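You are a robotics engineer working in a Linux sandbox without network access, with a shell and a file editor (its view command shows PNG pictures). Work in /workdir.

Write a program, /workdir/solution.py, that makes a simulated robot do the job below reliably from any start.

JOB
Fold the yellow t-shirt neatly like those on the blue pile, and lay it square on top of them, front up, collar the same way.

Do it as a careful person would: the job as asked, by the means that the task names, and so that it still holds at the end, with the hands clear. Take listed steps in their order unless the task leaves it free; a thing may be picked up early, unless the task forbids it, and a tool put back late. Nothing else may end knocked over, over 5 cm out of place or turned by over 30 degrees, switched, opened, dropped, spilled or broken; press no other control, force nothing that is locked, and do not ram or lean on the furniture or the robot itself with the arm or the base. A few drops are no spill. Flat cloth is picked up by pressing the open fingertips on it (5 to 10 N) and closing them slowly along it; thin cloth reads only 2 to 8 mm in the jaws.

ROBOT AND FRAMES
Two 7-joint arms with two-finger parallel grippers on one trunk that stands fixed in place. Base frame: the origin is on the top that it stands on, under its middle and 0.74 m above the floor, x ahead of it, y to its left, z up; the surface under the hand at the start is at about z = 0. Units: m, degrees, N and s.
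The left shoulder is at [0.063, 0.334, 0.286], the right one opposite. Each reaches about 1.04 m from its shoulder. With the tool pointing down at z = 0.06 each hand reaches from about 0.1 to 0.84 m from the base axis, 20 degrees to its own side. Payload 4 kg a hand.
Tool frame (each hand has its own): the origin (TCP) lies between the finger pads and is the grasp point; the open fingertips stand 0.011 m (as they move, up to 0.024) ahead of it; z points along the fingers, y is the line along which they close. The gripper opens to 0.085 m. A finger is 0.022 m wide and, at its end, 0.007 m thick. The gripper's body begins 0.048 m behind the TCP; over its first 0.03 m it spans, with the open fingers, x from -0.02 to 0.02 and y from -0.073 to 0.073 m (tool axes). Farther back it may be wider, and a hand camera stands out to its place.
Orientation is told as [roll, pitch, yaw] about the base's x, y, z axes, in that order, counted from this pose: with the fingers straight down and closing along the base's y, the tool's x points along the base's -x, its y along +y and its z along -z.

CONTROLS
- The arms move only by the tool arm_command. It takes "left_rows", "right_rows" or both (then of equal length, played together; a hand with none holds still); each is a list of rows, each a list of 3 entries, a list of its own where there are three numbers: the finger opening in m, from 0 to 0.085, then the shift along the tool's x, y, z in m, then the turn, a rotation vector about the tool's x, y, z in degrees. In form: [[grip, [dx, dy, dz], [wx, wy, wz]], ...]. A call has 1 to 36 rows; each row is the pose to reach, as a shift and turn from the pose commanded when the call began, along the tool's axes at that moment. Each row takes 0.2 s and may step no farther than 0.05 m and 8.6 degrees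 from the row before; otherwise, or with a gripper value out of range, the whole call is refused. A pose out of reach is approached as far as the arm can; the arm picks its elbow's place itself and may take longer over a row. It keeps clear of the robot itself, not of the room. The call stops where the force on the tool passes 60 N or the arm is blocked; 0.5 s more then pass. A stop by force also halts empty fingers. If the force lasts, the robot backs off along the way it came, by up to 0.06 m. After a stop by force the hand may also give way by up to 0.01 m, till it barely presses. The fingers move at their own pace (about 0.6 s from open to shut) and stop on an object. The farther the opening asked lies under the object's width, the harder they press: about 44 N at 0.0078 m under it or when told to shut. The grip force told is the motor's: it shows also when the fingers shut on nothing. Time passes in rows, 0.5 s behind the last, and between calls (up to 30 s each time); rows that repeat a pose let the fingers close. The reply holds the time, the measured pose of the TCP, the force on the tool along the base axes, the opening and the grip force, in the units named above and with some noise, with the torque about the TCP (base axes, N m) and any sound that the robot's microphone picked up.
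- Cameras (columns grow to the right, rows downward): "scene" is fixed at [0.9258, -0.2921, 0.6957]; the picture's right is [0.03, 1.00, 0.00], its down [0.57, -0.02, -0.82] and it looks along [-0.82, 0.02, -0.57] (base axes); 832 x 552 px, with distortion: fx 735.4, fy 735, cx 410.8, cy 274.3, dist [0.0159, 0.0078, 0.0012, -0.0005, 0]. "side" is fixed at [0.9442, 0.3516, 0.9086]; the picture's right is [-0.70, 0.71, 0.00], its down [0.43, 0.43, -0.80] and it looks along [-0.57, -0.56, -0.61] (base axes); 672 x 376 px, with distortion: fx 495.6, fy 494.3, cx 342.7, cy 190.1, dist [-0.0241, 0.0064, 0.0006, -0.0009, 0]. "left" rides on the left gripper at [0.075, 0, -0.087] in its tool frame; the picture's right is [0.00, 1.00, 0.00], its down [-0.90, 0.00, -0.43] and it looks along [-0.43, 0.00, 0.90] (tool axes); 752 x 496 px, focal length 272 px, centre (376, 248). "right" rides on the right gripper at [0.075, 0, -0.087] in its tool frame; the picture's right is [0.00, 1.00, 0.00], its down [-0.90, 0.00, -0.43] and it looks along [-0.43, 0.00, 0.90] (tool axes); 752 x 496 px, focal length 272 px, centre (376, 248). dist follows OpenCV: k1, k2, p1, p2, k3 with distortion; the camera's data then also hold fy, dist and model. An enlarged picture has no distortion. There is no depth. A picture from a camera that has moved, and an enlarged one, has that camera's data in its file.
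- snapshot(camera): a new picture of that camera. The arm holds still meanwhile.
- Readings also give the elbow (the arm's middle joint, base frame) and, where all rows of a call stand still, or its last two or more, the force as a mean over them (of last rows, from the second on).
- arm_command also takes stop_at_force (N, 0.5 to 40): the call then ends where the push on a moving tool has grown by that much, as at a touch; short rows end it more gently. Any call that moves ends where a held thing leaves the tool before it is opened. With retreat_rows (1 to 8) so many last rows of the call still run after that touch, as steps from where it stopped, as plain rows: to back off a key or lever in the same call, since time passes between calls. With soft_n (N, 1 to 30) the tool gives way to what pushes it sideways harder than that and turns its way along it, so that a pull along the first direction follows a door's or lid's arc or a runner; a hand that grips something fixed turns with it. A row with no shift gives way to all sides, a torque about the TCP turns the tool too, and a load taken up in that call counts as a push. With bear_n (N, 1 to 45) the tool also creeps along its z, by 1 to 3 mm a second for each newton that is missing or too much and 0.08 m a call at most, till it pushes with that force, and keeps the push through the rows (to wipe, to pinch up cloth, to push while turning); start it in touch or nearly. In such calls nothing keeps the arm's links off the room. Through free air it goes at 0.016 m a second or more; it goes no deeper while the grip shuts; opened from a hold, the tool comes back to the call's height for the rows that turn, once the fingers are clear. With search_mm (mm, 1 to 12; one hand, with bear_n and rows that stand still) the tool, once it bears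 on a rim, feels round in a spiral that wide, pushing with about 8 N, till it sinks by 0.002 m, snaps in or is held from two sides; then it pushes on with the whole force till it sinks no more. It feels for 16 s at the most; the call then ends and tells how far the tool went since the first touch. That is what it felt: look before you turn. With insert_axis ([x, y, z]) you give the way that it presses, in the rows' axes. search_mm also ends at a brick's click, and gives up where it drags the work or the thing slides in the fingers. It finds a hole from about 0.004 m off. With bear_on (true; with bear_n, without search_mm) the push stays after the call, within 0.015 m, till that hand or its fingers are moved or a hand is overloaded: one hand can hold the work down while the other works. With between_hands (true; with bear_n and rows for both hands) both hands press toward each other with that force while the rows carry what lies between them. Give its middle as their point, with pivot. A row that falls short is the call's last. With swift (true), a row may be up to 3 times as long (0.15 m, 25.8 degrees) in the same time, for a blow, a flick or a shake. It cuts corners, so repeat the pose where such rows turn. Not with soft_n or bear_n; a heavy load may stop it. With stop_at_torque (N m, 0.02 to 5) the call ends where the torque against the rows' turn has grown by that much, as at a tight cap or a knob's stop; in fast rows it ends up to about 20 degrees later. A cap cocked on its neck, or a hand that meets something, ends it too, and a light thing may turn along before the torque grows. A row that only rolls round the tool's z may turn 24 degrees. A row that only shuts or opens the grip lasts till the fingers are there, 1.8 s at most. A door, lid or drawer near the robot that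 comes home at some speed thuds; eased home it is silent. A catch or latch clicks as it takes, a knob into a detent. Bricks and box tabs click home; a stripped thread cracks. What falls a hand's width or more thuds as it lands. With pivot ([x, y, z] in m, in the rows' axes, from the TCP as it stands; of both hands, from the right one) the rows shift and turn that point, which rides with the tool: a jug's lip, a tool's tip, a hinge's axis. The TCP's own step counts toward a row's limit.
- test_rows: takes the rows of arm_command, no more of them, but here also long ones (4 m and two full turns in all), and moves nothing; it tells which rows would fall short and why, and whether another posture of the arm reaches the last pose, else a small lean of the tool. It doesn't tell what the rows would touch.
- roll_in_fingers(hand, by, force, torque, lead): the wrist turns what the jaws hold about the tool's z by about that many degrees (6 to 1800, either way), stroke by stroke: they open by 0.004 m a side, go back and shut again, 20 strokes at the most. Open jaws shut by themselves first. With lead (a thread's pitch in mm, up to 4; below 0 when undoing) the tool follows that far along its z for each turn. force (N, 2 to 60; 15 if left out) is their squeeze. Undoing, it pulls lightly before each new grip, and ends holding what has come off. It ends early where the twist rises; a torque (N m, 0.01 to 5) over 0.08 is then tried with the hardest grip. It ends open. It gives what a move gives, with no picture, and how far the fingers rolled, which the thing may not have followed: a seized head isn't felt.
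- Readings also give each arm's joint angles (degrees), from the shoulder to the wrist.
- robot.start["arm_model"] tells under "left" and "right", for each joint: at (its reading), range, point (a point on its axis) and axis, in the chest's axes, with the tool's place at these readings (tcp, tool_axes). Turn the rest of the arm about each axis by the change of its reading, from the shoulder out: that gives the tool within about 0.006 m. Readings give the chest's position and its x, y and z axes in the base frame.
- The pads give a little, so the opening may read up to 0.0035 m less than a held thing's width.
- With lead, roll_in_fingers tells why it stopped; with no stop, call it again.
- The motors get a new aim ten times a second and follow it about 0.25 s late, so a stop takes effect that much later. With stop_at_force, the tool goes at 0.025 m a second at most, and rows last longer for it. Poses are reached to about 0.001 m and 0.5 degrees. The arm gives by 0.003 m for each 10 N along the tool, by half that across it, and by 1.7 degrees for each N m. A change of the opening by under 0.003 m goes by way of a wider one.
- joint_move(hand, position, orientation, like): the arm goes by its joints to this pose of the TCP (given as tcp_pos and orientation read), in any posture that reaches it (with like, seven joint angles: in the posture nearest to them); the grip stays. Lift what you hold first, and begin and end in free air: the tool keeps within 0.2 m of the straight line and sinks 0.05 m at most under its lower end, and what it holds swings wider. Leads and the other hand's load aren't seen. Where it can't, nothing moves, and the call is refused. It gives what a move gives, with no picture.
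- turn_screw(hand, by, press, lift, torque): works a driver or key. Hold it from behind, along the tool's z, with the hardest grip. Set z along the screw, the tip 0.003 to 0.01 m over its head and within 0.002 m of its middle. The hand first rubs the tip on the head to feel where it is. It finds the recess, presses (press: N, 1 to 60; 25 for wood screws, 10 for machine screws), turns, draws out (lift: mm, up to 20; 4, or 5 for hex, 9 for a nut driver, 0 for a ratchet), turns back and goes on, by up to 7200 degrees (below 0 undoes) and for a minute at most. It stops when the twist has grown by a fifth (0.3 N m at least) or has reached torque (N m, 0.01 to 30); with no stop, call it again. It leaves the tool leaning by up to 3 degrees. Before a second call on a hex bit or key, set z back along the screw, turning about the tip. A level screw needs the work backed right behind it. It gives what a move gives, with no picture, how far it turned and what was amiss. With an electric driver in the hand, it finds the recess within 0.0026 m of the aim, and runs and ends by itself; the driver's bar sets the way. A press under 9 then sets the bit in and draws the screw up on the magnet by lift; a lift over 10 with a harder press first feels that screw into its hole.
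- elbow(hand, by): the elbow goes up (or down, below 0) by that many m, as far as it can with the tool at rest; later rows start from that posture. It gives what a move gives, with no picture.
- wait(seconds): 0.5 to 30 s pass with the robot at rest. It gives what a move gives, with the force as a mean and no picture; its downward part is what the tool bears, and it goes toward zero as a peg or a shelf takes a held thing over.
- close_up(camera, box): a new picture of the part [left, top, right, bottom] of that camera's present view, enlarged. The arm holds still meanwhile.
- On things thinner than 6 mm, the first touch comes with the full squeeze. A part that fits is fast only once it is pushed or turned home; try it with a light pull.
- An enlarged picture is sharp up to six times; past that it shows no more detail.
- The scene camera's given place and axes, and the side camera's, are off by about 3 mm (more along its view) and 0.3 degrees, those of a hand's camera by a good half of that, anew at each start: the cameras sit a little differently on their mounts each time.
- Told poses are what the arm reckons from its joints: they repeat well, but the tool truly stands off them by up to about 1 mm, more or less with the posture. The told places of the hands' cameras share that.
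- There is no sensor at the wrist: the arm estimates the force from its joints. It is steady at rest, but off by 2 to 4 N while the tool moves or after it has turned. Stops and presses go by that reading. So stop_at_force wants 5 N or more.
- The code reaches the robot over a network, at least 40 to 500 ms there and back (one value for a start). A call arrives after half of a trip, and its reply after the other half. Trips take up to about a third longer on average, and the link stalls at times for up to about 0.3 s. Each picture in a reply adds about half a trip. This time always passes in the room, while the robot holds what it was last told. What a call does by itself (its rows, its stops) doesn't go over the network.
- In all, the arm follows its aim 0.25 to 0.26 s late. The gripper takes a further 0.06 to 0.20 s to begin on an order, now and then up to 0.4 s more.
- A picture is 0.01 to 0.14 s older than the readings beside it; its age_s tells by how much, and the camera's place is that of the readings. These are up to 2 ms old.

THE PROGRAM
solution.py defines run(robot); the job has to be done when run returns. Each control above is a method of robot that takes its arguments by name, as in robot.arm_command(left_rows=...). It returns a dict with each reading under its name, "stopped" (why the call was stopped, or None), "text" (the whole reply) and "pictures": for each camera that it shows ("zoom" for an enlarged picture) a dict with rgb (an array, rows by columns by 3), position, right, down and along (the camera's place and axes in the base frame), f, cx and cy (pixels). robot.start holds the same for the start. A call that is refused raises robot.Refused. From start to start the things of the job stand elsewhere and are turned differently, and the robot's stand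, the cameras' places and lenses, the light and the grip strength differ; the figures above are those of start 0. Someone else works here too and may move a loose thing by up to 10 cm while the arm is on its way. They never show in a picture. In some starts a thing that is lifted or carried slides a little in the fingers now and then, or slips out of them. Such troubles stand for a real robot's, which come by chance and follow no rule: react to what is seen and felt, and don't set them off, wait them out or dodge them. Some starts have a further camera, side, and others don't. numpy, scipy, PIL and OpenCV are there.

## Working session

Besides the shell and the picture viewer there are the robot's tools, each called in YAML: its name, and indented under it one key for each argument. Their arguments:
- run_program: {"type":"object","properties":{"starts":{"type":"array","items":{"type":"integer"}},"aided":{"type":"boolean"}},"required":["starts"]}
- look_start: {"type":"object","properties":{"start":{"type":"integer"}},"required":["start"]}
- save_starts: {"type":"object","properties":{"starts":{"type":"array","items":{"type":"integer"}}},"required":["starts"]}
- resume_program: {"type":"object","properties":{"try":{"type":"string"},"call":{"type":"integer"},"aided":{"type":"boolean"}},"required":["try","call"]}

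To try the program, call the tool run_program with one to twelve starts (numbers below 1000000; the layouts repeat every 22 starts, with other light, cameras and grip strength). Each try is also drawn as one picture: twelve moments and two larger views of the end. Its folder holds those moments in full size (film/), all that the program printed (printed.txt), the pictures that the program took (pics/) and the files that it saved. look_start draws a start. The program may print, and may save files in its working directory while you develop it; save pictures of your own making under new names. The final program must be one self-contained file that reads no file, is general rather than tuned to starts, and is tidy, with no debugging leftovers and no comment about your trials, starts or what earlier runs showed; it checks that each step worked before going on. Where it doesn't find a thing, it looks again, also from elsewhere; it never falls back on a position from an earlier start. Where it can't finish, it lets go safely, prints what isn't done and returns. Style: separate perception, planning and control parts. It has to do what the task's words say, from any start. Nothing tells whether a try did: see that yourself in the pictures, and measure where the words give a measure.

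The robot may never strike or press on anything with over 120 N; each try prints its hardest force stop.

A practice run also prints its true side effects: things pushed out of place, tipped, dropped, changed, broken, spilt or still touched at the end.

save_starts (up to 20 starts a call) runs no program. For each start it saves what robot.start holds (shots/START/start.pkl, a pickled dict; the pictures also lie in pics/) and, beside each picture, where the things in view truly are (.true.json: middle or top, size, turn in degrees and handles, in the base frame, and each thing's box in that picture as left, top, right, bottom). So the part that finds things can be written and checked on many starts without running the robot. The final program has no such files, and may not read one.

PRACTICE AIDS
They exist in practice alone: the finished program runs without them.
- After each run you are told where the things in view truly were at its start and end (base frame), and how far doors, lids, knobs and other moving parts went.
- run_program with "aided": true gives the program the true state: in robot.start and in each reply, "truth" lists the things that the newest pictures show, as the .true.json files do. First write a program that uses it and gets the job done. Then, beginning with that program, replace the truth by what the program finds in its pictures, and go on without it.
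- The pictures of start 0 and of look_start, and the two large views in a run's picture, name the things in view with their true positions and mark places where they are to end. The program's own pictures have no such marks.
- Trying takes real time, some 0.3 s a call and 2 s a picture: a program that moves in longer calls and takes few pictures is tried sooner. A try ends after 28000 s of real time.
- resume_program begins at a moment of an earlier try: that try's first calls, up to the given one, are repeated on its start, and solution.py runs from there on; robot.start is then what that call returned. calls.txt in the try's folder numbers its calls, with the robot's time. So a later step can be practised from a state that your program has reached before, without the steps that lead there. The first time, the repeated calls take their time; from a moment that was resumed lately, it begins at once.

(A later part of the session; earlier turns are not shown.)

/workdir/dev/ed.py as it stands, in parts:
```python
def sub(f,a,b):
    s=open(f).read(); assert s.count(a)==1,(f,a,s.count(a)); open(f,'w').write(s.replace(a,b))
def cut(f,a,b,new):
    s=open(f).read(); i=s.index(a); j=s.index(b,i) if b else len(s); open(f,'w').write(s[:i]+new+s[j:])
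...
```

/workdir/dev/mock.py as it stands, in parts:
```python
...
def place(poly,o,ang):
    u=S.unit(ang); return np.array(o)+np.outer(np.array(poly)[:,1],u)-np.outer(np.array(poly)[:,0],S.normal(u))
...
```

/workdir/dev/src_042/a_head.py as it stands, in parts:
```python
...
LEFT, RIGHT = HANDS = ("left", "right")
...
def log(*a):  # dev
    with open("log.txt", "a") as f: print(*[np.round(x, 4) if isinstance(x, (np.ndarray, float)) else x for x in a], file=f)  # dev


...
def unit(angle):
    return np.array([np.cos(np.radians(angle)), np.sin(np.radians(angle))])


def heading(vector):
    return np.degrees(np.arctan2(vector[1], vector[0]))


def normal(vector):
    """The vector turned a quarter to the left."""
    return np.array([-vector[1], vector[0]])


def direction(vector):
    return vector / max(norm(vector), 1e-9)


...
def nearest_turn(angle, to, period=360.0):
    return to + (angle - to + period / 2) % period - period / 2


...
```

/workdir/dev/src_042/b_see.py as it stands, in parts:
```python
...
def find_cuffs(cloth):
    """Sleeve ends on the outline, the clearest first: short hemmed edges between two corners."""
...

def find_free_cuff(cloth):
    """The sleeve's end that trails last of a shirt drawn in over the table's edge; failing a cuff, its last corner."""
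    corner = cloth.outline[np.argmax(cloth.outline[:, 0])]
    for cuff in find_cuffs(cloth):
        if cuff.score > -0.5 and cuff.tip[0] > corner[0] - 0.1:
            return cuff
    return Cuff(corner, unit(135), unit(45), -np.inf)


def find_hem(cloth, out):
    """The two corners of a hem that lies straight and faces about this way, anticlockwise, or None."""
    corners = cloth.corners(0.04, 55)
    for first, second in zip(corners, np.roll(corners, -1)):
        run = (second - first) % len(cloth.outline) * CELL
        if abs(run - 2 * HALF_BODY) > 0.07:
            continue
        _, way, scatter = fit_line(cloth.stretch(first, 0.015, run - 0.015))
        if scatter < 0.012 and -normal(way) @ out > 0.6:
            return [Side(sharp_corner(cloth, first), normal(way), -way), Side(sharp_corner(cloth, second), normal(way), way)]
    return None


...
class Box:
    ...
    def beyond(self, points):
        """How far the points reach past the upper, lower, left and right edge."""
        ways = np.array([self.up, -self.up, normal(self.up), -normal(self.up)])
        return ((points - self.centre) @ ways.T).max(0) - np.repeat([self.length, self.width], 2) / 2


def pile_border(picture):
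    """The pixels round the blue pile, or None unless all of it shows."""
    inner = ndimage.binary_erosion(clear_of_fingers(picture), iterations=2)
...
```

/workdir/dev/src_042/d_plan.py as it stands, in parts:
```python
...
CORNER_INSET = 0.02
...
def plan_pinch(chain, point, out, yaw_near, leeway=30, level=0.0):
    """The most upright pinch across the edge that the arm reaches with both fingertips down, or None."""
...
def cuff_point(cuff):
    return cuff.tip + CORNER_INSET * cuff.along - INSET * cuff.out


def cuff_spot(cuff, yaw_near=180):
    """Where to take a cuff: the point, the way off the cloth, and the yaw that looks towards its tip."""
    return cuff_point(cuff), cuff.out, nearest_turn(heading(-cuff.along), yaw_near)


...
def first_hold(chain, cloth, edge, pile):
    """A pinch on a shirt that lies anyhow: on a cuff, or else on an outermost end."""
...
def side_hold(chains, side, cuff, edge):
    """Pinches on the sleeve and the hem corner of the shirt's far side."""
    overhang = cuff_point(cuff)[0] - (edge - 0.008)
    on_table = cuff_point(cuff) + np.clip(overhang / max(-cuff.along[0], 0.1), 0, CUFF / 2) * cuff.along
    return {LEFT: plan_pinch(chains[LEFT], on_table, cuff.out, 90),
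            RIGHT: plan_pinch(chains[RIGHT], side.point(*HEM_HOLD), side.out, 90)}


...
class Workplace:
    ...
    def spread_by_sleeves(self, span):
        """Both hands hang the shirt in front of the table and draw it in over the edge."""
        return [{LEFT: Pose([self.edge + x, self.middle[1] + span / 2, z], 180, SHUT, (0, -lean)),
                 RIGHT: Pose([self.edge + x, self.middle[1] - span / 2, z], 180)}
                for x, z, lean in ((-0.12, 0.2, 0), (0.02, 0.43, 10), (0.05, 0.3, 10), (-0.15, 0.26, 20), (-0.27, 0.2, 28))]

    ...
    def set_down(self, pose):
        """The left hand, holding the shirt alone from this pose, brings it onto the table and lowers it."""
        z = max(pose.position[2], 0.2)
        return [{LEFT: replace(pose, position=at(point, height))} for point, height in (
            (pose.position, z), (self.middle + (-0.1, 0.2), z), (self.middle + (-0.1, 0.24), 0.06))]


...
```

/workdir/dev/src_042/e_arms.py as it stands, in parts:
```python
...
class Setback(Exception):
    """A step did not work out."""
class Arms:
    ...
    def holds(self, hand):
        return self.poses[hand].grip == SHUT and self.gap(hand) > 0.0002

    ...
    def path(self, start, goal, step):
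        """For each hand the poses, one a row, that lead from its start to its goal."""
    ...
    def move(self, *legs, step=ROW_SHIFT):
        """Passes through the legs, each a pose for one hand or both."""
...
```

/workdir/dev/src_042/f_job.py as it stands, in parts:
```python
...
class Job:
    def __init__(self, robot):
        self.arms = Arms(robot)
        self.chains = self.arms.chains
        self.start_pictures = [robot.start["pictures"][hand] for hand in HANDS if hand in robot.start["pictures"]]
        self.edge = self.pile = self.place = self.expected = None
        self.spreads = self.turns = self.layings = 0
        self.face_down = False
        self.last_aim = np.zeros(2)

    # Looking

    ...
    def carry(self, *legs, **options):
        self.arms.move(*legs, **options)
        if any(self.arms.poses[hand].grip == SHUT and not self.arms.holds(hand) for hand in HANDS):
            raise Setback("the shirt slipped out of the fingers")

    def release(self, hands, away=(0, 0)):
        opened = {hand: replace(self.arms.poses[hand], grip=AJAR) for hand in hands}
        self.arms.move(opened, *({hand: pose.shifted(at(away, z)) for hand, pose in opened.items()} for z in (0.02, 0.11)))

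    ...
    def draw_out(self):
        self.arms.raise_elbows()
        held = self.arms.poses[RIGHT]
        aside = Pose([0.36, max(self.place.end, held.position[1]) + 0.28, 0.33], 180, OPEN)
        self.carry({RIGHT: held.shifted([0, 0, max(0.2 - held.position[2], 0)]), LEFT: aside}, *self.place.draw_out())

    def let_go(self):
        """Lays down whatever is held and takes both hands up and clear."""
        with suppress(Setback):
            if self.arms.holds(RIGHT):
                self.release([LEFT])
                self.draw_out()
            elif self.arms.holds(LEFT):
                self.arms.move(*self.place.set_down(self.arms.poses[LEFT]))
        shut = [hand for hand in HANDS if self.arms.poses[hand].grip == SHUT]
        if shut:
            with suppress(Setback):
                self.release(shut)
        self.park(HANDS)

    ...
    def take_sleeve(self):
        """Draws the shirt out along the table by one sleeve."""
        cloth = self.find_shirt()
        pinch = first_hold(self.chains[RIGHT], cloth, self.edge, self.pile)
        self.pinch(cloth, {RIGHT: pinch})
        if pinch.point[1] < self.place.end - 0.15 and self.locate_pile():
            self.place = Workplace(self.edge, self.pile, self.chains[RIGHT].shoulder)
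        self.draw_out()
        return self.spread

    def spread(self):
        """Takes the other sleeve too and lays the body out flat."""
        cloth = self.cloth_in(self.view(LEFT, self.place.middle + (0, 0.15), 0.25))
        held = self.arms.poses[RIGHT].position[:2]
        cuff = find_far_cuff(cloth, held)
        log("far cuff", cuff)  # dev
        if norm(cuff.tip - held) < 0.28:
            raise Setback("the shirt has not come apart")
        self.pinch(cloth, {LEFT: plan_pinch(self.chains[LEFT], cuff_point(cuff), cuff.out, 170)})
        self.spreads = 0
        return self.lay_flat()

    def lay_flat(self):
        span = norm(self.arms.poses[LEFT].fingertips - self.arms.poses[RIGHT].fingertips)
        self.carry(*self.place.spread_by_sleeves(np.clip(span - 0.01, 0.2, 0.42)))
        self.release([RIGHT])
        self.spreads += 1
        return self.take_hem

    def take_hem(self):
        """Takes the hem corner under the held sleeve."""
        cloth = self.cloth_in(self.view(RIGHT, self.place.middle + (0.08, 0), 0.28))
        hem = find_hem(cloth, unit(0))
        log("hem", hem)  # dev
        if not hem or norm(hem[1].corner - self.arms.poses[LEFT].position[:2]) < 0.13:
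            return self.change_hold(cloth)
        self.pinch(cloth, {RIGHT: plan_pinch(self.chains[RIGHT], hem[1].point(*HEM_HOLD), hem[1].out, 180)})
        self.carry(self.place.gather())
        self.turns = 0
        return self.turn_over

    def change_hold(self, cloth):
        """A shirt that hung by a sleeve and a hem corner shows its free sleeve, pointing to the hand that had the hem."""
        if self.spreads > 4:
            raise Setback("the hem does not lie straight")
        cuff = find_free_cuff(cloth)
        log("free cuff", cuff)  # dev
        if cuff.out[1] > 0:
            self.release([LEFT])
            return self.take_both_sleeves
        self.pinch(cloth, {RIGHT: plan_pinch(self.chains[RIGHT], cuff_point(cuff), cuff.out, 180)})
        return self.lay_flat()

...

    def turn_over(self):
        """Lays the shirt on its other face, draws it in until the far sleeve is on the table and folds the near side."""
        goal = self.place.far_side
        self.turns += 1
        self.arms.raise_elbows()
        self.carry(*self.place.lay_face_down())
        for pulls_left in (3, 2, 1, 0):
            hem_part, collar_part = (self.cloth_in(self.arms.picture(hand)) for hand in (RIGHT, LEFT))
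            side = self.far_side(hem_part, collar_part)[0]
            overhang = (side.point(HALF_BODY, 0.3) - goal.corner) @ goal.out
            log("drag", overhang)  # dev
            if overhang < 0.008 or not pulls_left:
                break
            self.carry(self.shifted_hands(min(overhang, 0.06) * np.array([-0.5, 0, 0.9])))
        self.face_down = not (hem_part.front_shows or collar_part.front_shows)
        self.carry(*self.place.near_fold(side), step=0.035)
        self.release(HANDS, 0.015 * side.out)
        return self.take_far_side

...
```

```bash
cd /workdir && cat src/c_kin.py src/d_plan.py
```

```text
# ---------------------------------------------------------------------------
# Planning: poses and reach
# ---------------------------------------------------------------------------

SHUT, AJAR, OPEN = 0.0, 0.04, 0.085
FINGERTIP = 0.024
FINGERS_DOWN = np.diag([-1.0, 1.0, -1.0])
UPRIGHT = (0.0, 0.0)


def tilt(lean):
    return Rotation.from_rotvec([lean[1], -lean[0], 0.0], degrees=True).as_matrix()


@dataclass
class Pose:
    """A pose of a tool. Its camera looks towards the yaw and its jaws close across that.

    The lean is a vector in degrees: the way that the fingers point off the vertical.
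    """
    position: np.ndarray
    yaw: float
    grip: float = SHUT
    lean: np.ndarray = UPRIGHT

    def __post_init__(self):
        self.position, self.lean = np.array(self.position, float), np.array(self.lean, float)

    @property
    def axes(self):
        return tilt(self.lean) @ Rotation.from_euler("z", self.yaw, degrees=True).as_matrix() @ FINGERS_DOWN

    @property
    def fingertips(self):
        return self.position + FINGERTIP * self.axes[:, 2]

    def with_fingertips_at(self, point):
        return self.shifted(point - self.fingertips)

    def shifted(self, shift):
        return replace(self, position=self.position + shift)

    def towards(self, other, share):
        return Pose(*(a + share * (b - a) for a, b in zip(vars(self).values(), vars(other).values())))


def hand_clearance(poses):
    """The gap between the two hands, each taken as balls round its fingers, body, camera and wrist."""
    balls = np.array([[0, 0, 0, 0.02], [0, -0.045, -0.07, 0.022], [0, 0.045, -0.07, 0.022], [0.075, 0, -0.095, 0.025],
                      [0.055, 0, -0.2, 0.03], *([0, 0, z, 0.042] for z in np.arange(-0.1, -0.33, -0.03))])
    left, right = (pose.position + balls[:, :3] @ pose.axes.T for pose in poses)
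    return (norm(left[:, None] - right, axis=2) - balls[:, 3:] - balls[:, 3]).min()


class Chain:
    """The kinematics of one arm."""

    def __init__(self, model, chest):
        self.rest = np.array(model["at"], float)
        self.ranges = np.array(model["range"], float)
        self.points = np.array(model["point"]) + chest
        self.axes = np.array([direction(np.array(axis, float)) for axis in model["axis"]])
        self.tcp = np.array(model["tcp"]) + chest
        self.tool = Rotation.from_matrix(np.array(model["tool_axes"]).T).as_matrix()
        self.shoulder = np.r_[self.points[0, :2], self.points[1, 2]]
        self.upper_arm = norm(self.points[3] - self.points[1])
        self.forearm = norm(self.points[5] - self.points[3])
        self.hand = norm(self.tcp - self.points[5])

    def forward(self, joints):
        """The tool's position and axes, and each joint's place and axis."""
        turns = Rotation.from_rotvec(self.axes * np.radians(joints - self.rest)[:, None]).as_matrix()
        rotation, shift = np.eye(3), np.zeros(3)
        points, axes = [], []
        for turn, point, axis in zip(turns, self.points, self.axes):
            points.append(rotation @ point + shift)
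            axes.append(rotation @ axis)
            shift = shift + rotation @ (point - turn @ point)
            rotation = rotation @ turn
        return rotation @ self.tcp + shift, rotation @ self.tool, np.array(points), np.array(axes)

    def bearing(self, pose):
        """The heading from the shoulder to the wrist."""
        return heading(pose.position - self.hand * pose.axes[:, 2] - self.shoulder)

    def posture(self, pose):
        """Joint angles for the pose with the elbow up."""
        goal = pose.axes
        seeds = [np.array([self.bearing(pose) * self.axes[0, 2], 25, 0, 95, 0, 60, roll]) for roll in range(-150, 151, 60)]
        joints = min(seeds, key=lambda seed: angle_between(self.forward(seed)[1], goal))
        for _ in range(40):
            position, tool, points, axes = self.forward(joints)
            error = np.r_[pose.position - position, 0.3 * Rotation.from_matrix(goal @ tool.T).as_rotvec()]
            if norm(error) < 3e-4:
                break
            jacobian = np.vstack([np.cross(axes, position - points).T, 0.3 * axes.T])
            jacobian[:, 2] = 0
            step = np.degrees(jacobian.T @ np.linalg.solve(jacobian @ jacobian.T + 1e-4 * np.eye(6), error))
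            joints = np.clip(joints + step * 20 / max(np.abs(step).max(), 20), *self.ranges.T)
        self.residual = norm(error)  # dev
        return joints

    def at_ease(self, position, leans):
        """Which of these leans leave the elbow and the wrist well inside their ranges."""
        size = np.radians(norm(leans, axis=1))
        fingers = np.c_[np.radians(leans) * np.sinc(size / np.pi)[:, None], -np.cos(size)]
        wrist = position - self.hand * fingers - self.shoulder
        reach, radius = norm(wrist, axis=1), norm(wrist[:, :2], axis=1)
        cosine = (reach ** 2 + self.forearm ** 2 - self.upper_arm ** 2) / (2 * reach * self.forearm)
        slope = np.arctan2(wrist[:, 2], radius) - np.arccos(np.clip(cosine, -1, 1))
        forearm = np.c_[wrist[:, :2] * (np.cos(slope) / radius)[:, None], np.sin(slope)]
        return ((reach > 0.258) & (reach < self.upper_arm + self.forearm - 0.02)
                & (radius > np.interp(position[2], (0.15, 0.28), (0.2, 0.0)))
                & ((forearm * fingers).sum(1) > np.cos(np.radians(108))))

    def leaned(self, pose, level_jaws=False):
        """The pose leaning just as much more as the arm needs to reach it, or None."""
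        offset = (pose.position - self.shoulder)[:2]
        way = direction(offset) * (1 if norm(offset) > 0.4 or pose.position[2] > 0.45 else -1)
        if level_jaws:
            way = unit(pose.yaw) * np.sign(unit(pose.yaw) @ way)
        leans = pose.lean + np.arange(0, 60, 0.5)[:, None] * way
        reached = self.at_ease(pose.position, leans)
        return replace(pose, lean=leans[np.argmax(reached)]) if reached.any() else None


# ---------------------------------------------------------------------------
# Planning: looks, pinches and the ways of the hands
# ---------------------------------------------------------------------------

INSET = 0.014
CORNER_INSET = 0.02
FINGER_WIDTH = 0.022
SLEEVE_HOLD = (0.223, 0.325)
HEM_HOLD = (HALF_BODY - INSET, CORNER_INSET)
FOLD_LOOP = 0.033
SPRING_BACK = 0.012  # The side folds open by this much while the shirt is carried.
SHOULDER_BITE, FOLD_BITE, FOLD_SPAN = 0.052, 0.05, 0.08
SWERVE = 0.015


def view_pose(chain, target, height):
    """A pose from which the hand's camera sees the table round the target."""
    sideways = target[1] - chain.shoulder[1]
    x = max(target[0] + 0.015, chain.shoulder[0] + np.sqrt(max(0.28 ** 2 - sideways ** 2, 0.15 ** 2)))
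    return Pose([x, target[1], height], 180, OPEN, (np.degrees(np.arctan2(target[0] + 0.015 - x, height + 0.09)), 0))


@dataclass
class Pinch:
    """A grip on the cloth just inside an edge: out is the heading off the cloth, level the height of its support."""
    point: np.ndarray
    out: float
    yaw: float
    lean: np.ndarray = UPRIGHT
    level: float = 0.0
    opening: float = AJAR

    def pose(self, height, grip):
        """The pose with the lowest edge of the shut fingertips this far over the support."""
        slant = np.radians(norm(self.lean))
        point = self.point + 0.006 * np.sin(2 * slant) * direction(np.array(self.lean))
        tips = at(point, self.level + height + FINGER_WIDTH / 2 * np.sin(slant))
        return Pose(tips, self.yaw, grip, self.lean).with_fingertips_at(tips)

    def approach(self):
        """Down onto the cloth, a light press, then shut."""
        return [self.pose(height, grip) for height, grip in (
            (0.01, self.opening), (0.004, self.opening), (-0.0025, self.opening), *[(0.0, SHUT)] * 5)]


def plan_pinch(chain, point, out, yaw_near, leeway=30, level=0.0):
    """The most upright pinch across the edge that the arm reaches with both fingertips down, or None."""
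    options = []
    for turn in range(-leeway, leeway + 1, 5):
        yaw = nearest_turn(heading(out) + 90, yaw_near, 180) + turn
        pinch = Pinch(point, heading(out) + turn, yaw, UPRIGHT, level)
        for _ in range(3):
            pose = chain.leaned(pinch.pose(0.0, SHUT), level_jaws=True)
            if pose is None:
                break
            pinch.lean = pose.lean
        if pose and 15 < yaw - chain.bearing(pose) < 345 and -55 < pinch.lean @ unit(yaw) < 25:
            options.append((abs(turn) + 2 * norm(pinch.lean), turn, pinch))
    return min(options)[2] if options else None


def cuff_point(cuff):
    return cuff.tip + CORNER_INSET * cuff.along - INSET * cuff.out


def cuff_spot(cuff, yaw_near=180):
    """Where to take a cuff: the point, the way off the cloth, and the yaw that looks towards its tip."""
    return cuff_point(cuff), cuff.out, nearest_turn(heading(-cuff.along), yaw_near)


def end_spots(cloth, origin, favoured=(0, 0)):
    """Spots on the cloth's outline, beginning with those farthest from the origin and in the favoured direction."""
    offsets = cloth.outline - origin
    return [(origin + offset - CORNER_INSET * direction(offset), direction(offset), 180)
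            for offset in offsets[np.argsort(-norm(offsets, axis=1) - offsets @ favoured)[::5]]]


def pinch_among(chain, spots, edge, pile):
    """A pinch on the first of the spots that the arm reaches, or None."""
    for point, out, yaw in spots:
        if 0.14 < point[0] < edge - 0.005 and norm(point - chain.shoulder[:2]) > 0.16:
            on_pile = pile.beyond(point[None]).max() < 0.015
            pinch = plan_pinch(chain, point, out, yaw, 90, level=pile.height if on_pile else 0.0)
            if pinch:
                return pinch
    return None


def first_hold(chain, cloth, edge, pile):
    """A pinch on a shirt that lies anyhow: on a cuff, or else on an outermost end."""
    cuffs = [cuff_spot(cuff) for cuff in find_cuffs(cloth) if cuff.score > -1.0]
    log("cuffs", find_cuffs(cloth)[:2])  # dev
    # A shirt that has been drawn out has the end that hung lowest to the left.
    favoured = unit(90 if cloth.centre[1] < pile.centre[1] - 0.15 else -135) / 2
    return pinch_among(chain, cuffs + end_spots(cloth, cloth.centre, favoured), edge, pile)


def sleeves_hold(chains, cloth, cuff, edge, pile):
    """Pinches on a cuff that points to the left and on the end farthest from it, which is at the other sleeve.

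    The left hand starts turned far to the left, so that the sleeve stays untwisted when the shirt swings over.
    """
    return {LEFT: pinch_among(chains[LEFT], [cuff_spot(cuff, 330)], edge, pile),
            RIGHT: pinch_among(chains[RIGHT], end_spots(cloth, cuff.tip, (0, -0.2)), edge, pile)}


def side_hold(chains, side, cuff, edge):
    """Pinches on the sleeve and the hem corner of the shirt's far side."""
    overhang = cuff_point(cuff)[0] - (edge - 0.008)
    on_table = cuff_point(cuff) + np.clip(overhang / max(-cuff.along[0], 0.1), 0, CUFF / 2) * cuff.along
    return {LEFT: plan_pinch(chains[LEFT], on_table, cuff.out, 90),
            RIGHT: plan_pinch(chains[RIGHT], side.point(*HEM_HOLD), side.out, 90)}


def fold_legs(pinches, hinge, out, height, start=0):
    """The way on which the hands turn a flap over the line through the hinge; out points to the flap."""
    legs = []
    for angle in (angle for angle in (25, 55, 90, 125, 155, 180) if angle >= start):
        leg, share = {}, angle / 180
        for hand, pinch in pinches.items():
            length = (pinch.point - hinge) @ out
            swing = 2 * nearest_turn(heading(out) - pinch.out, 0)
            lean = np.array(pinch.lean) * (1 - share * max(0, 1 - 20 / max(norm(pinch.lean), 1)))
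            tips = at(pinch.point - length * (1 - np.cos(np.radians(angle))) * out,
                      height * min(2 * share, 1) + 0.75 * length * np.sin(np.radians(angle)))
            leg[hand] = Pose(tips, pinch.yaw + share * swing, SHUT, lean).with_fingertips_at(tips)
        legs.append(leg)
    return legs


class Workplace:
    """The free part of the table to the right of the pile, and the ways of the hands over it."""

    def __init__(self, edge, pile, right_shoulder):
        self.edge = edge
        self.end = min(pile.corners()[:, 1].min() - 0.028, 0.1)
        self.middle = np.array([edge - 0.17, self.end - 0.28])
        self.near_fold_x = min(edge - 0.22, 0.23)
        self.half_fold_y = min(self.end - 0.02, -0.06)
        # The first fold runs far enough in for the far sleeve to lie on the table, but clear of the right arm's foot.
        self.width, self.foot = pile.width - SPRING_BACK, right_shoulder[0] + 0.05
        hinge = max(edge - 0.335, self.foot)
        collar = min(self.end - 0.025, -0.055)
        self.far_side = Side(np.array([hinge + pile.width / 2 + HALF_BODY, collar - LENGTH - 0.015]), unit(90), unit(0))

    def draw_out(self):
        """The right hand lifts the shirt by one point and trails it down along the table."""
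        return [{RIGHT: Pose([self.middle[0], self.end - back, z], 142)}
                for back, z in ((0.03, 0.56), (0.03, 0.56), (0.05, 0.5), (0.2, 0.29), (0.38, 0.13), (0.5, 0.06))]

    def spread_by_sleeves(self, span):
        """Both hands hang the shirt in front of the table and draw it in over the edge."""
        return [{LEFT: Pose([self.edge + x, self.middle[1] + span / 2, z], 180, SHUT, (0, -lean)),
                 RIGHT: Pose([self.edge + x, self.middle[1] - span / 2, z], 180)}
                for x, z, lean in ((-0.12, 0.2, 0), (0.02, 0.43, 10), (0.05, 0.3, 10), (-0.15, 0.26, 20), (-0.27, 0.2, 28))]

    def gather(self):
        """The hands lift a sleeve and the hem corner under it."""
        return {LEFT: Pose([self.edge - 0.2, self.end - 0.04, 0.36], 150, SHUT, (0, -20)),
                RIGHT: Pose([self.edge - 0.02, self.end - 0.26, 0.3], 135)}

    def lay_face_down(self):
        """Hanging from one side, at first with its collar low, the shirt is drawn in over the table's edge."""
        span, ahead = 0.29, 0.089
        goal = self.far_side.point(HALF_BODY - 0.25, SLEEVE_HOLD[1])
        legs = []
        for x, z, hem_rise in ((self.edge + 0.02, 0.44, 0.03), (self.edge + 0.05, 0.18, 0.14),
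                               (self.edge + 0.02, 0.18, 0), (self.edge - 0.12, 0.16, 0), (goal[0], 0.186, 0)):
            sleeve = np.array([x, goal[1] + 0.14 * (x - goal[0]), z])
            hem = sleeve + [ahead, -np.sqrt(span ** 2 - ahead ** 2 - hem_rise ** 2), hem_rise]
            legs.append({LEFT: Pose(sleeve, 98, SHUT, (-12 if x < 0.25 else 0, 0)), RIGHT: Pose(hem, 98)})
        return legs

    def near_fold(self, side):
        """The hands lay the side that they hold over the back; side is the other one."""
        held = {hand: Pinch(side.point(-across, up), heading(-side.out) + slant, heading(side.up) + slant, lean)
                for hand, (across, up), slant, lean in ((LEFT, SLEEVE_HOLD, 30, (-5, -10)), (RIGHT, HEM_HOLD, 0, UPRIGHT))}
        legs = fold_legs(held, side.point(-self.width / 2 - 0.009, 0), -side.out, 0.012, start=55)
        for leg in legs:
            tips = leg[LEFT].fingertips
            inwards = np.interp(tips[0] - self.foot, (-0.07, 0.03), (-35, -5))
            leg[LEFT] = replace(leg[LEFT], lean=(inwards, -10)).with_fingertips_at(tips)
            leg[RIGHT].position[0] = max(leg[RIGHT].position[0], self.foot + 0.025)
        legs[0][RIGHT] = legs[1][RIGHT].shifted([0, 0, 0.01])
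        return legs

    def far_fold(self, side, pinches, near_half):
        """The hands pull the shirt clear of the robot by its far side and lay that side over the back."""
        x = max(self.near_fold_x + near_half + HALF_BODY, side.corner[0], side.point(HALF_BODY, 0.3)[0])
        goal = Side(np.array([x, side.point(0, 0)[1]]), unit(90), unit(0))
        turn = heading(goal.up) - heading(side.up)
        pulled = {hand: replace(pinch, point=goal.point(*side.coordinates(pinch.point)), out=pinch.out + turn,
                                yaw=pinch.yaw + turn) for hand, pinch in pinches.items()}
        hinge = goal.point(self.width / 2 + 0.017 + 0.7 * (self.width / 2 - near_half), 0)
        return [{hand: pinch.pose(0.012, SHUT) for hand, pinch in pulled.items()},
                *fold_legs(pulled, hinge, goal.out, 0.016)]

    def set_down(self, pose):
        """The left hand, holding the shirt alone from this pose, brings it onto the table and lowers it."""
        z = max(pose.position[2], 0.2)
        return [{LEFT: replace(pose, position=at(point, height))} for point, height in (
            (pose.position, z), (self.middle + (-0.1, 0.2), z), (self.middle + (-0.1, 0.24), 0.06))]


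class EndHold:
    """Both hands side by side over the box's upper end, pinching all its layers. They lean apart to make room."""

    def __init__(self, box, cloth, span, bite, margin):
        """One finger of each hand comes down a bite inside the end, the other one a margin outside it."""
        self.box, self.pinches = box, {}
        inset, opening = (bite - margin) / 2, bite + margin
        self.depth = bite - 0.017
        for hand, outwards in ((LEFT, normal(box.up)), (RIGHT, -normal(box.up))):
            end = cloth.rim(box.point(box.length / 2 - 0.04, 0) + span / 2 * outwards, box.up)
            lean = -np.interp(span, (0.03, 0.13), (30.5, 9)) * outwards - 10 * box.up
            self.pinches[hand] = Pinch(end - inset * box.up, heading(box.up), nearest_turn(heading(box.up) + 90, 180),
                                       lean, box.height, opening)
        self.middle = np.mean([pinch.point for pinch in self.pinches.values()], axis=0)

    def leg(self, middle, z, turn=0.0, flip=0.0):
        """The hands with the end taut between them here, turned about the vertical and flipped end over end."""
        spin = Rotation.from_euler("z", turn, degrees=True)
        roll = Rotation.from_rotvec(-flip * at(normal(self.box.up), 0), degrees=True)
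        poses = {}
        for hand, pinch in self.pinches.items():
            tips = at(middle, z) + 1.06 * (spin * roll).apply(at(pinch.point - self.middle, 0))
            apart = spin.apply(at(pinch.lean - (pinch.lean @ self.box.up) * self.box.up, 0))[:2]
            # Both wrists keep away from the robot's shoulders, and the left one out from under the right arm.
            clear = (np.interp(middle[0], (0.1, 0.28), (-32, 0)), np.interp(tips[1], (-0.33, -0.1), (-30, 0)) * (hand == LEFT))
            poses[hand] = Pose(tips, pinch.yaw + turn, SHUT, apart + clear).with_fingertips_at(tips)
        return poses


def shoulder_hold(strip, cloth):
    """A hold near the corners, wide open so that it takes in the sloping shoulders of the side flaps."""
    return EndHold(strip, cloth, max(strip.width - 0.04, 0.13), SHOULDER_BITE, 0.007)


def fold_hold(box, cloth):
    """A hold on the fold of a folded shirt, above the weight of its sleeves, which would else swing its sides open."""
    return EndHold(replace(box, up=-box.up, height=box.height + 0.0015), cloth, FOLD_SPAN, FOLD_BITE, 0.01)


def half_fold_legs(hold, length, fold_y):
    """The shoulders are lifted, the hem is drawn after them, and they are laid back over it to give this length.

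    On the way down they swerve towards the robot, so that a drooping sleeve lands on the shirt and not beside it.
    """
    up, flap = hold.box.up, length + hold.box.length - LENGTH - hold.depth - 0.015
    fold = hold.middle - (flap + FOLD_LOOP) * up
    fold = fold + max(fold_y - fold[1], 0) * up
    arc = ((0.55, 0, 0.18, 60), (0, 0.4, 0.175, 90), (-0.4, 1, 0.155, 115), (-0.7, 1, 0.115, 145),
           (-0.92, 0.35, 0.065, 170), (-1, 0, 0.03, 180))
    return [hold.leg(hold.middle + 0.01 * up, 0.07, flip=30),
            *(hold.leg(fold + share * flap * up + aside * SWERVE * normal(up), z, flip=flip) for share, aside, z, flip in arc)]


def approach_legs(hold, pile):
    """The folded shirt is lifted by its fold and turned, to hang over the pile."""
    turn = nearest_turn(heading(-pile.up) - heading(hold.box.up), 0)
    way = pile.point(0.05, 0) - hold.middle
    return [hold.leg(hold.middle - 0.02 * hold.box.up, hold.box.height + 0.14),
            *(hold.leg(hold.middle + share * way, pile.height + hold.box.length - hold.depth + 0.035, spin * turn)
              for share, spin in ((0, 0.2), (0.5, 0.8), (1, 1)))]


def laying_legs(hold, pile, skew):
    """It is lowered behind the pile's collar end and drawn onto the pile; the last leg sets its fold down.

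    The way makes up for a collar end that hangs this far to the left of the fold.
    """
    length = hold.box.length
    aim = replace(pile, centre=pile.point(0, -0.6 * skew), up=direction(length * pile.up - 0.8 * skew * normal(pile.up)))
    turn = nearest_turn(heading(-aim.up) - heading(hold.box.up), 0)
    touching = np.array([length / 2 + 0.012, length - hold.depth - 0.018])
    lying = np.array([hold.depth + 0.007 - length / 2, 0.014])
    return [hold.leg(aim.point(up, 0), pile.height + z, turn)
            for up, z in (touching + (0, 0.043), touching, lying + 0.14 * (touching - lying), lying)]
```

```bash
cd /workdir && cat src/e_arms.py dev/ed.py; cat dev/mock.py | head -80; ls runs | tail -15
```

```text
# ---------------------------------------------------------------------------
# Control: the arms
# ---------------------------------------------------------------------------

class Setback(Exception):
    """A step did not work out."""


class Arms:
    """Moves the tools through poses and keeps track of where they are."""

    ROW_SHIFT, ROW_TURN, ROWS_PER_CALL = 0.048, 8.4, 36

    def __init__(self, robot):
        self.robot = robot
        self.readings = robot.start
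        chest = np.array(robot.start["chest position"])
        self.chains = {hand: Chain(robot.start["arm_model"][hand], chest) for hand in HANDS}
        self.poses = {hand: self.measured(hand, min(self.gap(hand), OPEN)) for hand in HANDS}

    def gap(self, hand):
        return self.readings[f"{hand}_finger_gap"]

    def holds(self, hand):
        return self.poses[hand].grip == SHUT and self.gap(hand) > 0.0002

    def measured(self, hand, grip):
        axes = Rotation.from_euler("xyz", self.readings[f"{hand}_orientation"], degrees=True).as_matrix() @ FINGERS_DOWN
        lean = unit(heading(axes[:, 2])) * np.degrees(np.arctan2(norm(axes[:2, 2]), -axes[2, 2]))
        pose = Pose(self.readings[f"{hand}_tcp_pos"], heading(-(tilt(lean).T @ axes)[:, 0]), grip, lean)
        chain, joints = self.chains[hand], self.readings[f"{hand}_joint angles"]
        return replace(pose, yaw=nearest_turn(pose.yaw, chain.bearing(pose) + 180 + joints[6] * chain.axes[0, 2]))

    def reachable(self, hand, pose):
        return self.chains[hand].leaned(pose) or pose

    def picture(self, hand):
        reply = self.robot.snapshot(camera=hand)
        log("PIC", STAGE[0], hand)  # dev
        for t in reply.get("truth", []):  # dev
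            if "yellow" in t["name"]: log("    truth", {k: v for k, v in t.items() if k not in ("name", "box")})  # dev
            elif "blue" in t["name"] and STAGE[0] == "check": log("    blue", {k: v for k, v in t.items() if k not in ("name", "box")})  # dev
        return {**reply["pictures"][hand], "shut": hand in HANDS and self.poses[hand].grip == SHUT}

    def path(self, start, goal, step):
        """For each hand the poses, one a row, that lead from its start to its goal."""
        count = max(1, *(int(np.ceil(max(norm(goal[hand].position - start[hand].position) / step,
                                         abs(goal[hand].yaw - start[hand].yaw) / self.ROW_TURN))) for hand in start))
        while count < 150:
            path = {hand: [self.reachable(hand, start[hand].towards(goal[hand], row / count))
                           for row in range(1, count)] + [goal[hand]] for hand in start}
            if all(angle_between(a.axes, b.axes) <= self.ROW_TURN
                   for hand in start for a, b in zip([start[hand]] + path[hand], path[hand])):
                return path
            count += 1 + count // 8
        raise Setback("the arms cannot follow the way")

    def move(self, *legs, step=ROW_SHIFT):
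        """Passes through the legs, each a pose for one hand or both."""
        start = {hand: self.poses[hand] for hand in HANDS if any(hand in leg for leg in legs)}
        paths = {hand: [] for hand in start}
        for leg in legs:
            goal = {hand: self.reachable(hand, leg[hand]) if hand in leg else start[hand] for hand in start}
            for hand, poses in self.path(start, goal, step).items():
                paths[hand] += poses
            start = goal
        count = max(map(len, paths.values()))
        gaps = [hand_clearance(pair) for pair in zip(*(paths.get(hand, [self.poses[hand]] * count) for hand in HANDS))]
        if min(gaps) < 0.04: log("    clearance", min(gaps))  # dev
        if min(gaps) < min(0.004, hand_clearance(self.poses.values()) - 0.002):
            raise Setback("the hands would meet")
        for first in range(0, count, self.ROWS_PER_CALL):
            self.play({hand: poses[first:first + self.ROWS_PER_CALL] for hand, poses in paths.items()})

    def rows(self, hand, poses):
        origin, back = self.poses[hand].position, self.poses[hand].axes.T
        return [[float(np.clip(pose.grip, SHUT, OPEN)), (back @ (pose.position - origin)).tolist(),
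                 Rotation.from_matrix(back @ pose.axes).as_rotvec(degrees=True).tolist()] for pose in poses]

    def play(self, paths):
        try:
            self.readings = self.robot.arm_command(**{f"{hand}_rows": self.rows(hand, paths[hand]) for hand in paths})
        except self.robot.Refused as refusal:
            raise Setback(f"a move was refused ({refusal})") from refusal
        goals = {hand: poses[-1] for hand, poses in paths.items()}
        self.poses.update(goals); self.report("rows %d" % max(map(len, paths.values())))  # dev
        reached = {hand: self.measured(hand, goal.grip) for hand, goal in goals.items()}
        short = any(norm(reached[hand].position - goal.position) > 0.02 for hand, goal in goals.items())
        if self.readings["stopped"] or short or "out of reach" in self.readings["text"]:
            self.poses.update(reached)
            raise Setback(f"a move ended early ({self.readings['stopped'] or 'out of reach'})")
        self.poses.update(goals)

    def raise_elbows(self):
        """The elbows sag sideways over many moves; this brings them up again. Open hands have to be in free air."""
        for hand, pose in self.poses.items():
            sag = abs(self.readings[f"{hand}_joint angles"][2])
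            if pose.grip != SHUT and sag > 55:
                self.swing(hand, pose)
            elif pose.grip == SHUT and sag > 35:
                with suppress(self.robot.Refused):
                    self.readings = self.robot.elbow(hand=hand, by=0.15)
                    self.report("elbow " + hand)  # dev

    def swing(self, hand, pose):
        """Brings an empty hand to the pose by way of its joints, with the elbow up."""
        pose = replace(self.reachable(hand, pose), grip=self.poses[hand].grip)
        orientation = Rotation.from_matrix(pose.axes @ FINGERS_DOWN).as_euler("xyz", degrees=True)
        try:
            self.readings = self.robot.joint_move(hand=hand, position=pose.position.tolist(),
                                                  orientation=orientation.tolist(),
                                                  like=self.chains[hand].posture(pose).tolist())
        except self.robot.Refused:
            log("swing refused", traceback.format_exc()[-300:])  # dev
            self.move({hand: pose})
        else:
            self.poses[hand] = self.measured(hand, pose.grip) if self.readings["stopped"] else pose
            self.report("swing")  # dev

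    def report(self, tag):  # dev
        r = self.readings  # dev
        who = "/".join(f.name for f in traceback.extract_stack()[:-1] if f.filename == __file__ and f.name not in ("run", "play", "move"))  # dev
        log(f"[{who} {tag}] t={r['clock']:.1f} wall={time.time() - T0:.0f}" + (f" STOP={r['stopped']}" if r["stopped"] else ""))  # dev
        for h in HANDS:  # dev
            log("   ", h[0], np.array(r[h + "_tcp_pos"]), "yaw %.0f" % self.poses[h].yaw, np.round(self.poses[h].lean), "F", r[h + "_ft_force"], "gap", r[h + "_finger_gap"], r[h + "_grasp_force"], "q", np.round(r[h + "_joint angles"]).astype(int), "err %.4f" % norm(self.poses[h].position - r[h + "_tcp_pos"]))  # dev
        extra = [l for l in r["text"].split("\n") if l and not l.startswith(("left_", "right_", "chest", "clock")) and "joints allow" not in l]  # dev
        if extra: log("    NOTE", extra)  # dev
def sub(f,a,b):
    s=open(f).read(); assert s.count(a)==1,(f,a,s.count(a)); open(f,'w').write(s.replace(a,b))
def cut(f,a,b,new):
    s=open(f).read(); i=s.index(a); j=s.index(b,i) if b else len(s); open(f,'w').write(s[:i]+new+s[j:])
A,B,C,D,E,F=['/workdir/src/'+n for n in 'a_head.py b_see.py c_kin.py d_plan.py e_arms.py f_job.py'.split()]
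"""Kinematic stand-in for the robot with scripted cloth pictures, to catch coding errors offline."""
import pickle, json, sys, traceback, os, cv2
import numpy as np
from scipy.spatial.transform import Rotation
sys.path.insert(0,'/workdir'); sys.path.insert(0,'/workdir/dev')
import solution as S
from ov import pics, load
DOWN=np.diag([-1.,1,-1])
class Refused(Exception): pass
HALF=[(.16,0),(.16,.27),(.197,.252),(.245,.335),(.15,.39),(.055,.425),(.03,.412)]
SHIRT=np.array(HALF+[(-a,b) for a,b in HALF[::-1]])
LAY={0:(.52,.125),1:(.47,.125),3:(.47,.275),4:(.42,.075),6:(.52,.025),7:(.52,.325),9:(.47,.275),16:(.42,.125),17:(.42,.175),18:(.47,.275),20:(.47,.025),21:(.47,.225)}
def place(poly,o,ang):
    u=S.unit(ang); return np.array(o)+np.outer(np.array(poly)[:,1],u)-np.outer(np.array(poly)[:,0],S.normal(u))
def rect(w,a,b): return [(-w,a),(w,a),(w,b-.012),(.055,b),(.03,b-.012),(-.03,b-.012),(-.055,b),(-w,b-.012)]
class Mock:
    Refused=Refused
    def __init__(s,n):
        s.n=n; s.E,s.Yp=LAY[n]; s.start=pickle.load(open(f'shots/{n}/start.pkl','rb'))
        s.real={h:[load(p) for p in pics(f'006_start{n}',h)] for h in S.HANDS}
        s.st=dict(s.start); s.t=0; s.count={}; s.worst={}
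        s.p={h:np.array(s.start[h+'_tcp_pos']) for h in S.HANDS}
        s.R={h:Rotation.from_euler('xyz',s.start[h+'_orientation'],degrees=True).as_matrix()@DOWN for h in S.HANDS}
        s.g={h:.085 for h in S.HANDS}
        s.C={h:S.Chain(s.start['arm_model'][h],np.array(s.start['chest position'])) for h in S.HANDS}
        s.q={h:s.ik(h)[0] for h in S.HANDS}
    def reply(s,note=''):
        r=dict(s.st); r['clock']=s.t; r['text']=note
        for h in s.p:
            r[h+'_tcp_pos']=s.p[h].tolist(); r[h+'_orientation']=Rotation.from_matrix(s.R[h]@DOWN).as_euler('xyz',degrees=True).tolist(); r[h+'_finger_gap']=max(s.g[h],.008)
            r[h+'_joint angles']=s.q[h].tolist()
        return r
    def ik(s,h):
        class P: position=s.p[h]; axes=s.R[h]
        return s.C[h].posture(P), s.C[h].residual
    def spheres(s,h):
        p,R,pts,_=s.C[h].forward(s.q[h]); sh=s.C[h].shoulder
        seg=[(sh*[1,1,0],sh,.046),(sh,pts[3],.045),(pts[3],pts[5],.042),(pts[5],p-.1*R[:,2],.042),(p-.07*R[:,2]+.045*R[:,1],p-.07*R[:,2]-.045*R[:,1],.022),(p+R@[.075,-.012,-.095],p+R@[.075,.012,-.095],.02),(p+R@[.055,-.025,-.2],p+R@[.055,.025,-.2],.022)]
        return np.array([[*(a+t*(b-a)),r] for a,b,r in seg for t in np.linspace(0,1,12)])
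    def stage(s):
        f=sys._getframe(); out=None
        while f:
            if f.f_code.co_name in STAGES: out=f.f_code.co_name; s.job=f.f_locals['self']
            f=f.f_back
        return out
    def note(s,k,v):
        k=(s.stage(),k); s.worst[k]=min(s.worst.get(k,9),v)
    def arm_command(s,left_rows=None,right_rows=None,swift=False,**k):
        note=''; rows={h:r for h,r in (('left',left_rows),('right',right_rows)) if r}
        p0,R0=dict(s.p),dict(s.R); n=len(left_rows or right_rows); assert n<=36 and all(len(r)==n for r in rows.values())
        for i in range(n):
            for h in rows:
                g,d,w=rows[h][i]; assert 0<=g<=.085
                p=p0[h]+R0[h]@d; R=R0[h]@Rotation.from_rotvec(w,degrees=True).as_matrix()
                m=3 if swift else 1
                if np.linalg.norm(p-s.p[h])>.05*m or S.angle_between(R,s.R[h])>8.6*m: raise Refused(f'{h} row {i} {np.linalg.norm(p-s.p[h])} {S.angle_between(R,s.R[h])}')
                s.p[h],s.R[h],s.g[h]=p,R,g
                q,e=s.ik(h)
                if e>.002 or abs(q[6]-s.q[h][6])>90: print(f'  {s.n} {s.stage()} IK {h} row {i} {np.round(p,2)} {np.round(q)} {e:.3f}')
                s.q[h]=q
            A,B=s.spheres('left'),s.spheres('right'); AB=np.r_[A[12:],B[12:]]
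            s.note('arms',(np.linalg.norm(A[:,None,:3]-B[None,:,:3],axis=2)-A[:,None,3]-B[None,:,3]).min())
            s.note('pole',(np.linalg.norm(AB[:,:2],axis=1)-AB[:,3]).min()-.015)
            s.note('bracket',(np.linalg.norm(AB[:,:3]-np.clip(AB[:,:3],[-.05,-.03,0],[.075,.03,.09]),axis=1)-AB[:,3]).min())
            s.note('self',min((np.linalg.norm(X[42:,None,:3]-X[None,:16,:3],axis=2)-X[42:,None,3]-X[None,:16,3]).min() for X in(A,B)))
            s.note('table',(AB[:,2]-AB[:,3]).min())
        s.t+=.2*n+.7
        return s.reply(note)
    def joint_move(s,hand,position,orientation,like=None):
        s.p[hand]=np.array(position); s.R[hand]=Rotation.from_euler('xyz',orientation,degrees=True).as_matrix()@DOWN; s.t+=8; s.q[hand]=s.ik(hand)[0]
        return s.reply()
    def elbow(s,hand,by): return s.reply()
    def snapshot(s,camera):
        s.t+=.3; r={'pictures':{camera:{}}}; st=s.stage()
        if camera not in S.HANDS: return r
        s.count[st]=c=s.count.get(st,0)+1
        if st=='take_sleeve' and camera=='right': r['pictures']={camera:s.real['right'][-1]}; return r
        p,R=s.p[camera],s.R[camera]
        pic=dict(position=p+R@[.075,0,-.087],right=R@[0,1,0],down=R@[-.902,0,-.431],along=R@[-.431,0,.902],f=272,cx=376,cy=248)
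        im=np.full((496,752,3),150,np.uint8)
040_start245
040_start251
041_start251
042_start220
042_start221
042_start223
042_start224
042_start226
042_start227
042_start229
042_start230
042_start233
042_start235
042_start237
042_start240
```

```bash
cd /workdir && cat > /tmp/e1.py <<'EOF'
import sys; sys.path.insert(0,'/workdir/dev')
from ed import *
# recovery
cut(F,'    def change_hold(self, cloth):','    def turn_over(self):','')
sub(F,'''        self.spreads = 0
        return self.lay_flat()

    def lay_flat(self):
''','')
sub(F,'''        self.carry(*self.place.spread_by_sleeves(np.clip(span - 0.01, 0.2, 0.42)))
        self.release([RIGHT])
        self.spreads += 1
''','''        self.trailing = 2 * unit(0)
        self.carry(*self.place.spread_by_sleeves(np.clip(span - 0.01, 0.2, 0.42)))
        self.release([RIGHT])
''')
sub(F,'            return self.change_hold(cloth)\n','            raise Setback("the hem does not lie straight")\n')
sub(F,'        self.spreads = self.turns = self.layings = 0\n','        self.turns = self.layings = 0\n')
sub(F,'        self.last_aim = np.zeros(2)\n','        self.last_aim = np.zeros(2)\n        self.trailing = unit(-135) / 2\n')
sub(F,'first_hold(self.chains[RIGHT], cloth, self.edge, self.pile)','first_hold(self.chains[RIGHT], cloth, self.edge, self.pile, self.trailing)')
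sub(F,'''*self.place.draw_out())
''','''*self.place.draw_out())
        self.trailing = unit(90)
''')
sub(F,'''            elif self.arms.holds(LEFT):
                self.arms.move(*self.place.set_down(self.arms.poses[LEFT]))
''','''            elif self.arms.holds(LEFT):
                self.arms.move(*self.place.set_down(self.arms.poses[LEFT]))
''')
cut(B,'def find_free_cuff(cloth):','def find_hem(cloth, out):','')
sub(B,'if scatter < 0.012 and -normal(way) @ out > 0.6:','if scatter < 0.0042 and -normal(way) @ out > 0.6:')
cut(D,'def cuff_spot(cuff, yaw_near=180):','def side_hold(chains, side, cuff, edge):','''def first_hold(chain, cloth, edge, pile, favoured):
    """A pinch on a shirt that lies anyhow, or None: on a cuff, or else on an outermost end in the favoured direction."""
    spots = [(cuff_point(cuff), cuff.out, nearest_turn(heading(-cuff.along), 180))
             for cuff in find_cuffs(cloth) if cuff.score > -1.0]
    log("cuffs", find_cuffs(cloth)[:2])  # dev
    offsets = cloth.outline - cloth.centre
    spots += [(cloth.centre + offset - CORNER_INSET * direction(offset), direction(offset), 180)
              for offset in offsets[np.argsort(-norm(offsets, axis=1) - offsets @ favoured)[::5]]]
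    for point, out, yaw in spots:
        if 0.14 < point[0] < edge - 0.005 and norm(point - chain.shoulder[:2]) > 0.16:
            pinch = plan_pinch(chain, point, out, yaw, 90, level=pile.height if pile.bears(point) else 0.0)
            if pinch:
                return pinch
    return None


''')
sub(B,'''        return ((points - self.centre) @ ways.T).max(0) - np.repeat([self.length, self.width], 2) / 2
''','''        return ((points - self.centre) @ ways.T).max(0) - np.repeat([self.length, self.width], 2) / 2

    def bears(self, point):
        return self.beyond(point[None]).max() < 0.015
''')
EOF
python3 /tmp/e1.py; cat dev/rec.py; grep -l "free cuff" runs/0[34]*/log.txt | tr '\n' ' '; grep -h "^collar" runs/042*/log.txt | head -40
```

```text
"""pictures of the recovery, with the pinches"""
import sys; sys.path.insert(0,'dev')
from st import *
num=lambda s:np.array([float(x) for x in re.findall(r'-?\d+\.\d*(?:e-?\d+)?',s)])
ims=[];lab=[]
RES=.003
P=lambda p:(int((p[1]+.65)/RES),int((p[0]-.02)/RES))
for r in sys.argv[1:]:
    it=iter(st(r)); on='RESUME' in r or 'resume]' in open(f'runs/{r}/log.txt').read(); skip=False; last=None; held={}
    for l in open(f'runs/{r}/log.txt'):
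        if l.startswith('Setback'):
            on=True
            if last is not None: cv2.putText(last,l.split(': ',1)[1][-34:-1],(2,172),0,.45,(0,0,255),1)
        if l.startswith('====='): skip=False
        if l.startswith('PIC'):
            s,c,f=next(it)
            if on and not skip and s in('take_sleeve','spread','take_hem','take_both_sleeves','turn_over','take_far_side','unfold') and not (s=='take_sleeve' and c=='left'):
                im=ov(f,0.02,0.56,-0.65,0.25,res=RES,z=.004,grid=False)
                if lab and lab[-1]==r[9:]+' '+s and fresh: ims[-1]=im
                else: ims.append(im); lab.append(r[9:]+' '+s)
                last=im; fresh=True; cur=True
                if s=='turn_over': skip=True
            else: cur=False
        if l.startswith('    truth') and on and cur:
            t=eval(l[10:])
            for k,p in zip('hhss',t['own_corners']): cv2.putText(last,k.upper() if p[2]>.04 else k,(P(p)[0]-4,P(p)[1]+4),0,.45,(255,0,0),1)
        if l.startswith('pinch') and last is not None:
            skip=True; fresh=False
            for h,p in re.findall(r"'(\w+)': Pinch\(point=array\((.*?)\)",l): cv2.circle(last,P(num(p)),5,(0,0,255) if h=='right' else (0,160,0),2)
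mont(ims,5,300,'dev/m.png',lab)
runs/042_start221/log.txt runs/042_start224/log.txt runs/042_start227/log.txt runs/042_start230/log.txt runs/042_start233/log.txt runs/042_start237/log.txt runs/042_start240/log.txt collar -0.0946 0.0919
collar -0.1026 0.094
collar -0.1043 0.0896
collar -0.0993 0.0981
collar -0.0959 0.0986
collar -0.0994 0.0907
collar -0.0983 0.0962
collar -0.0877 0.0973
collar -0.108 0.0868
collar -0.0981 0.0982
collar -0.0976 0.0949
```

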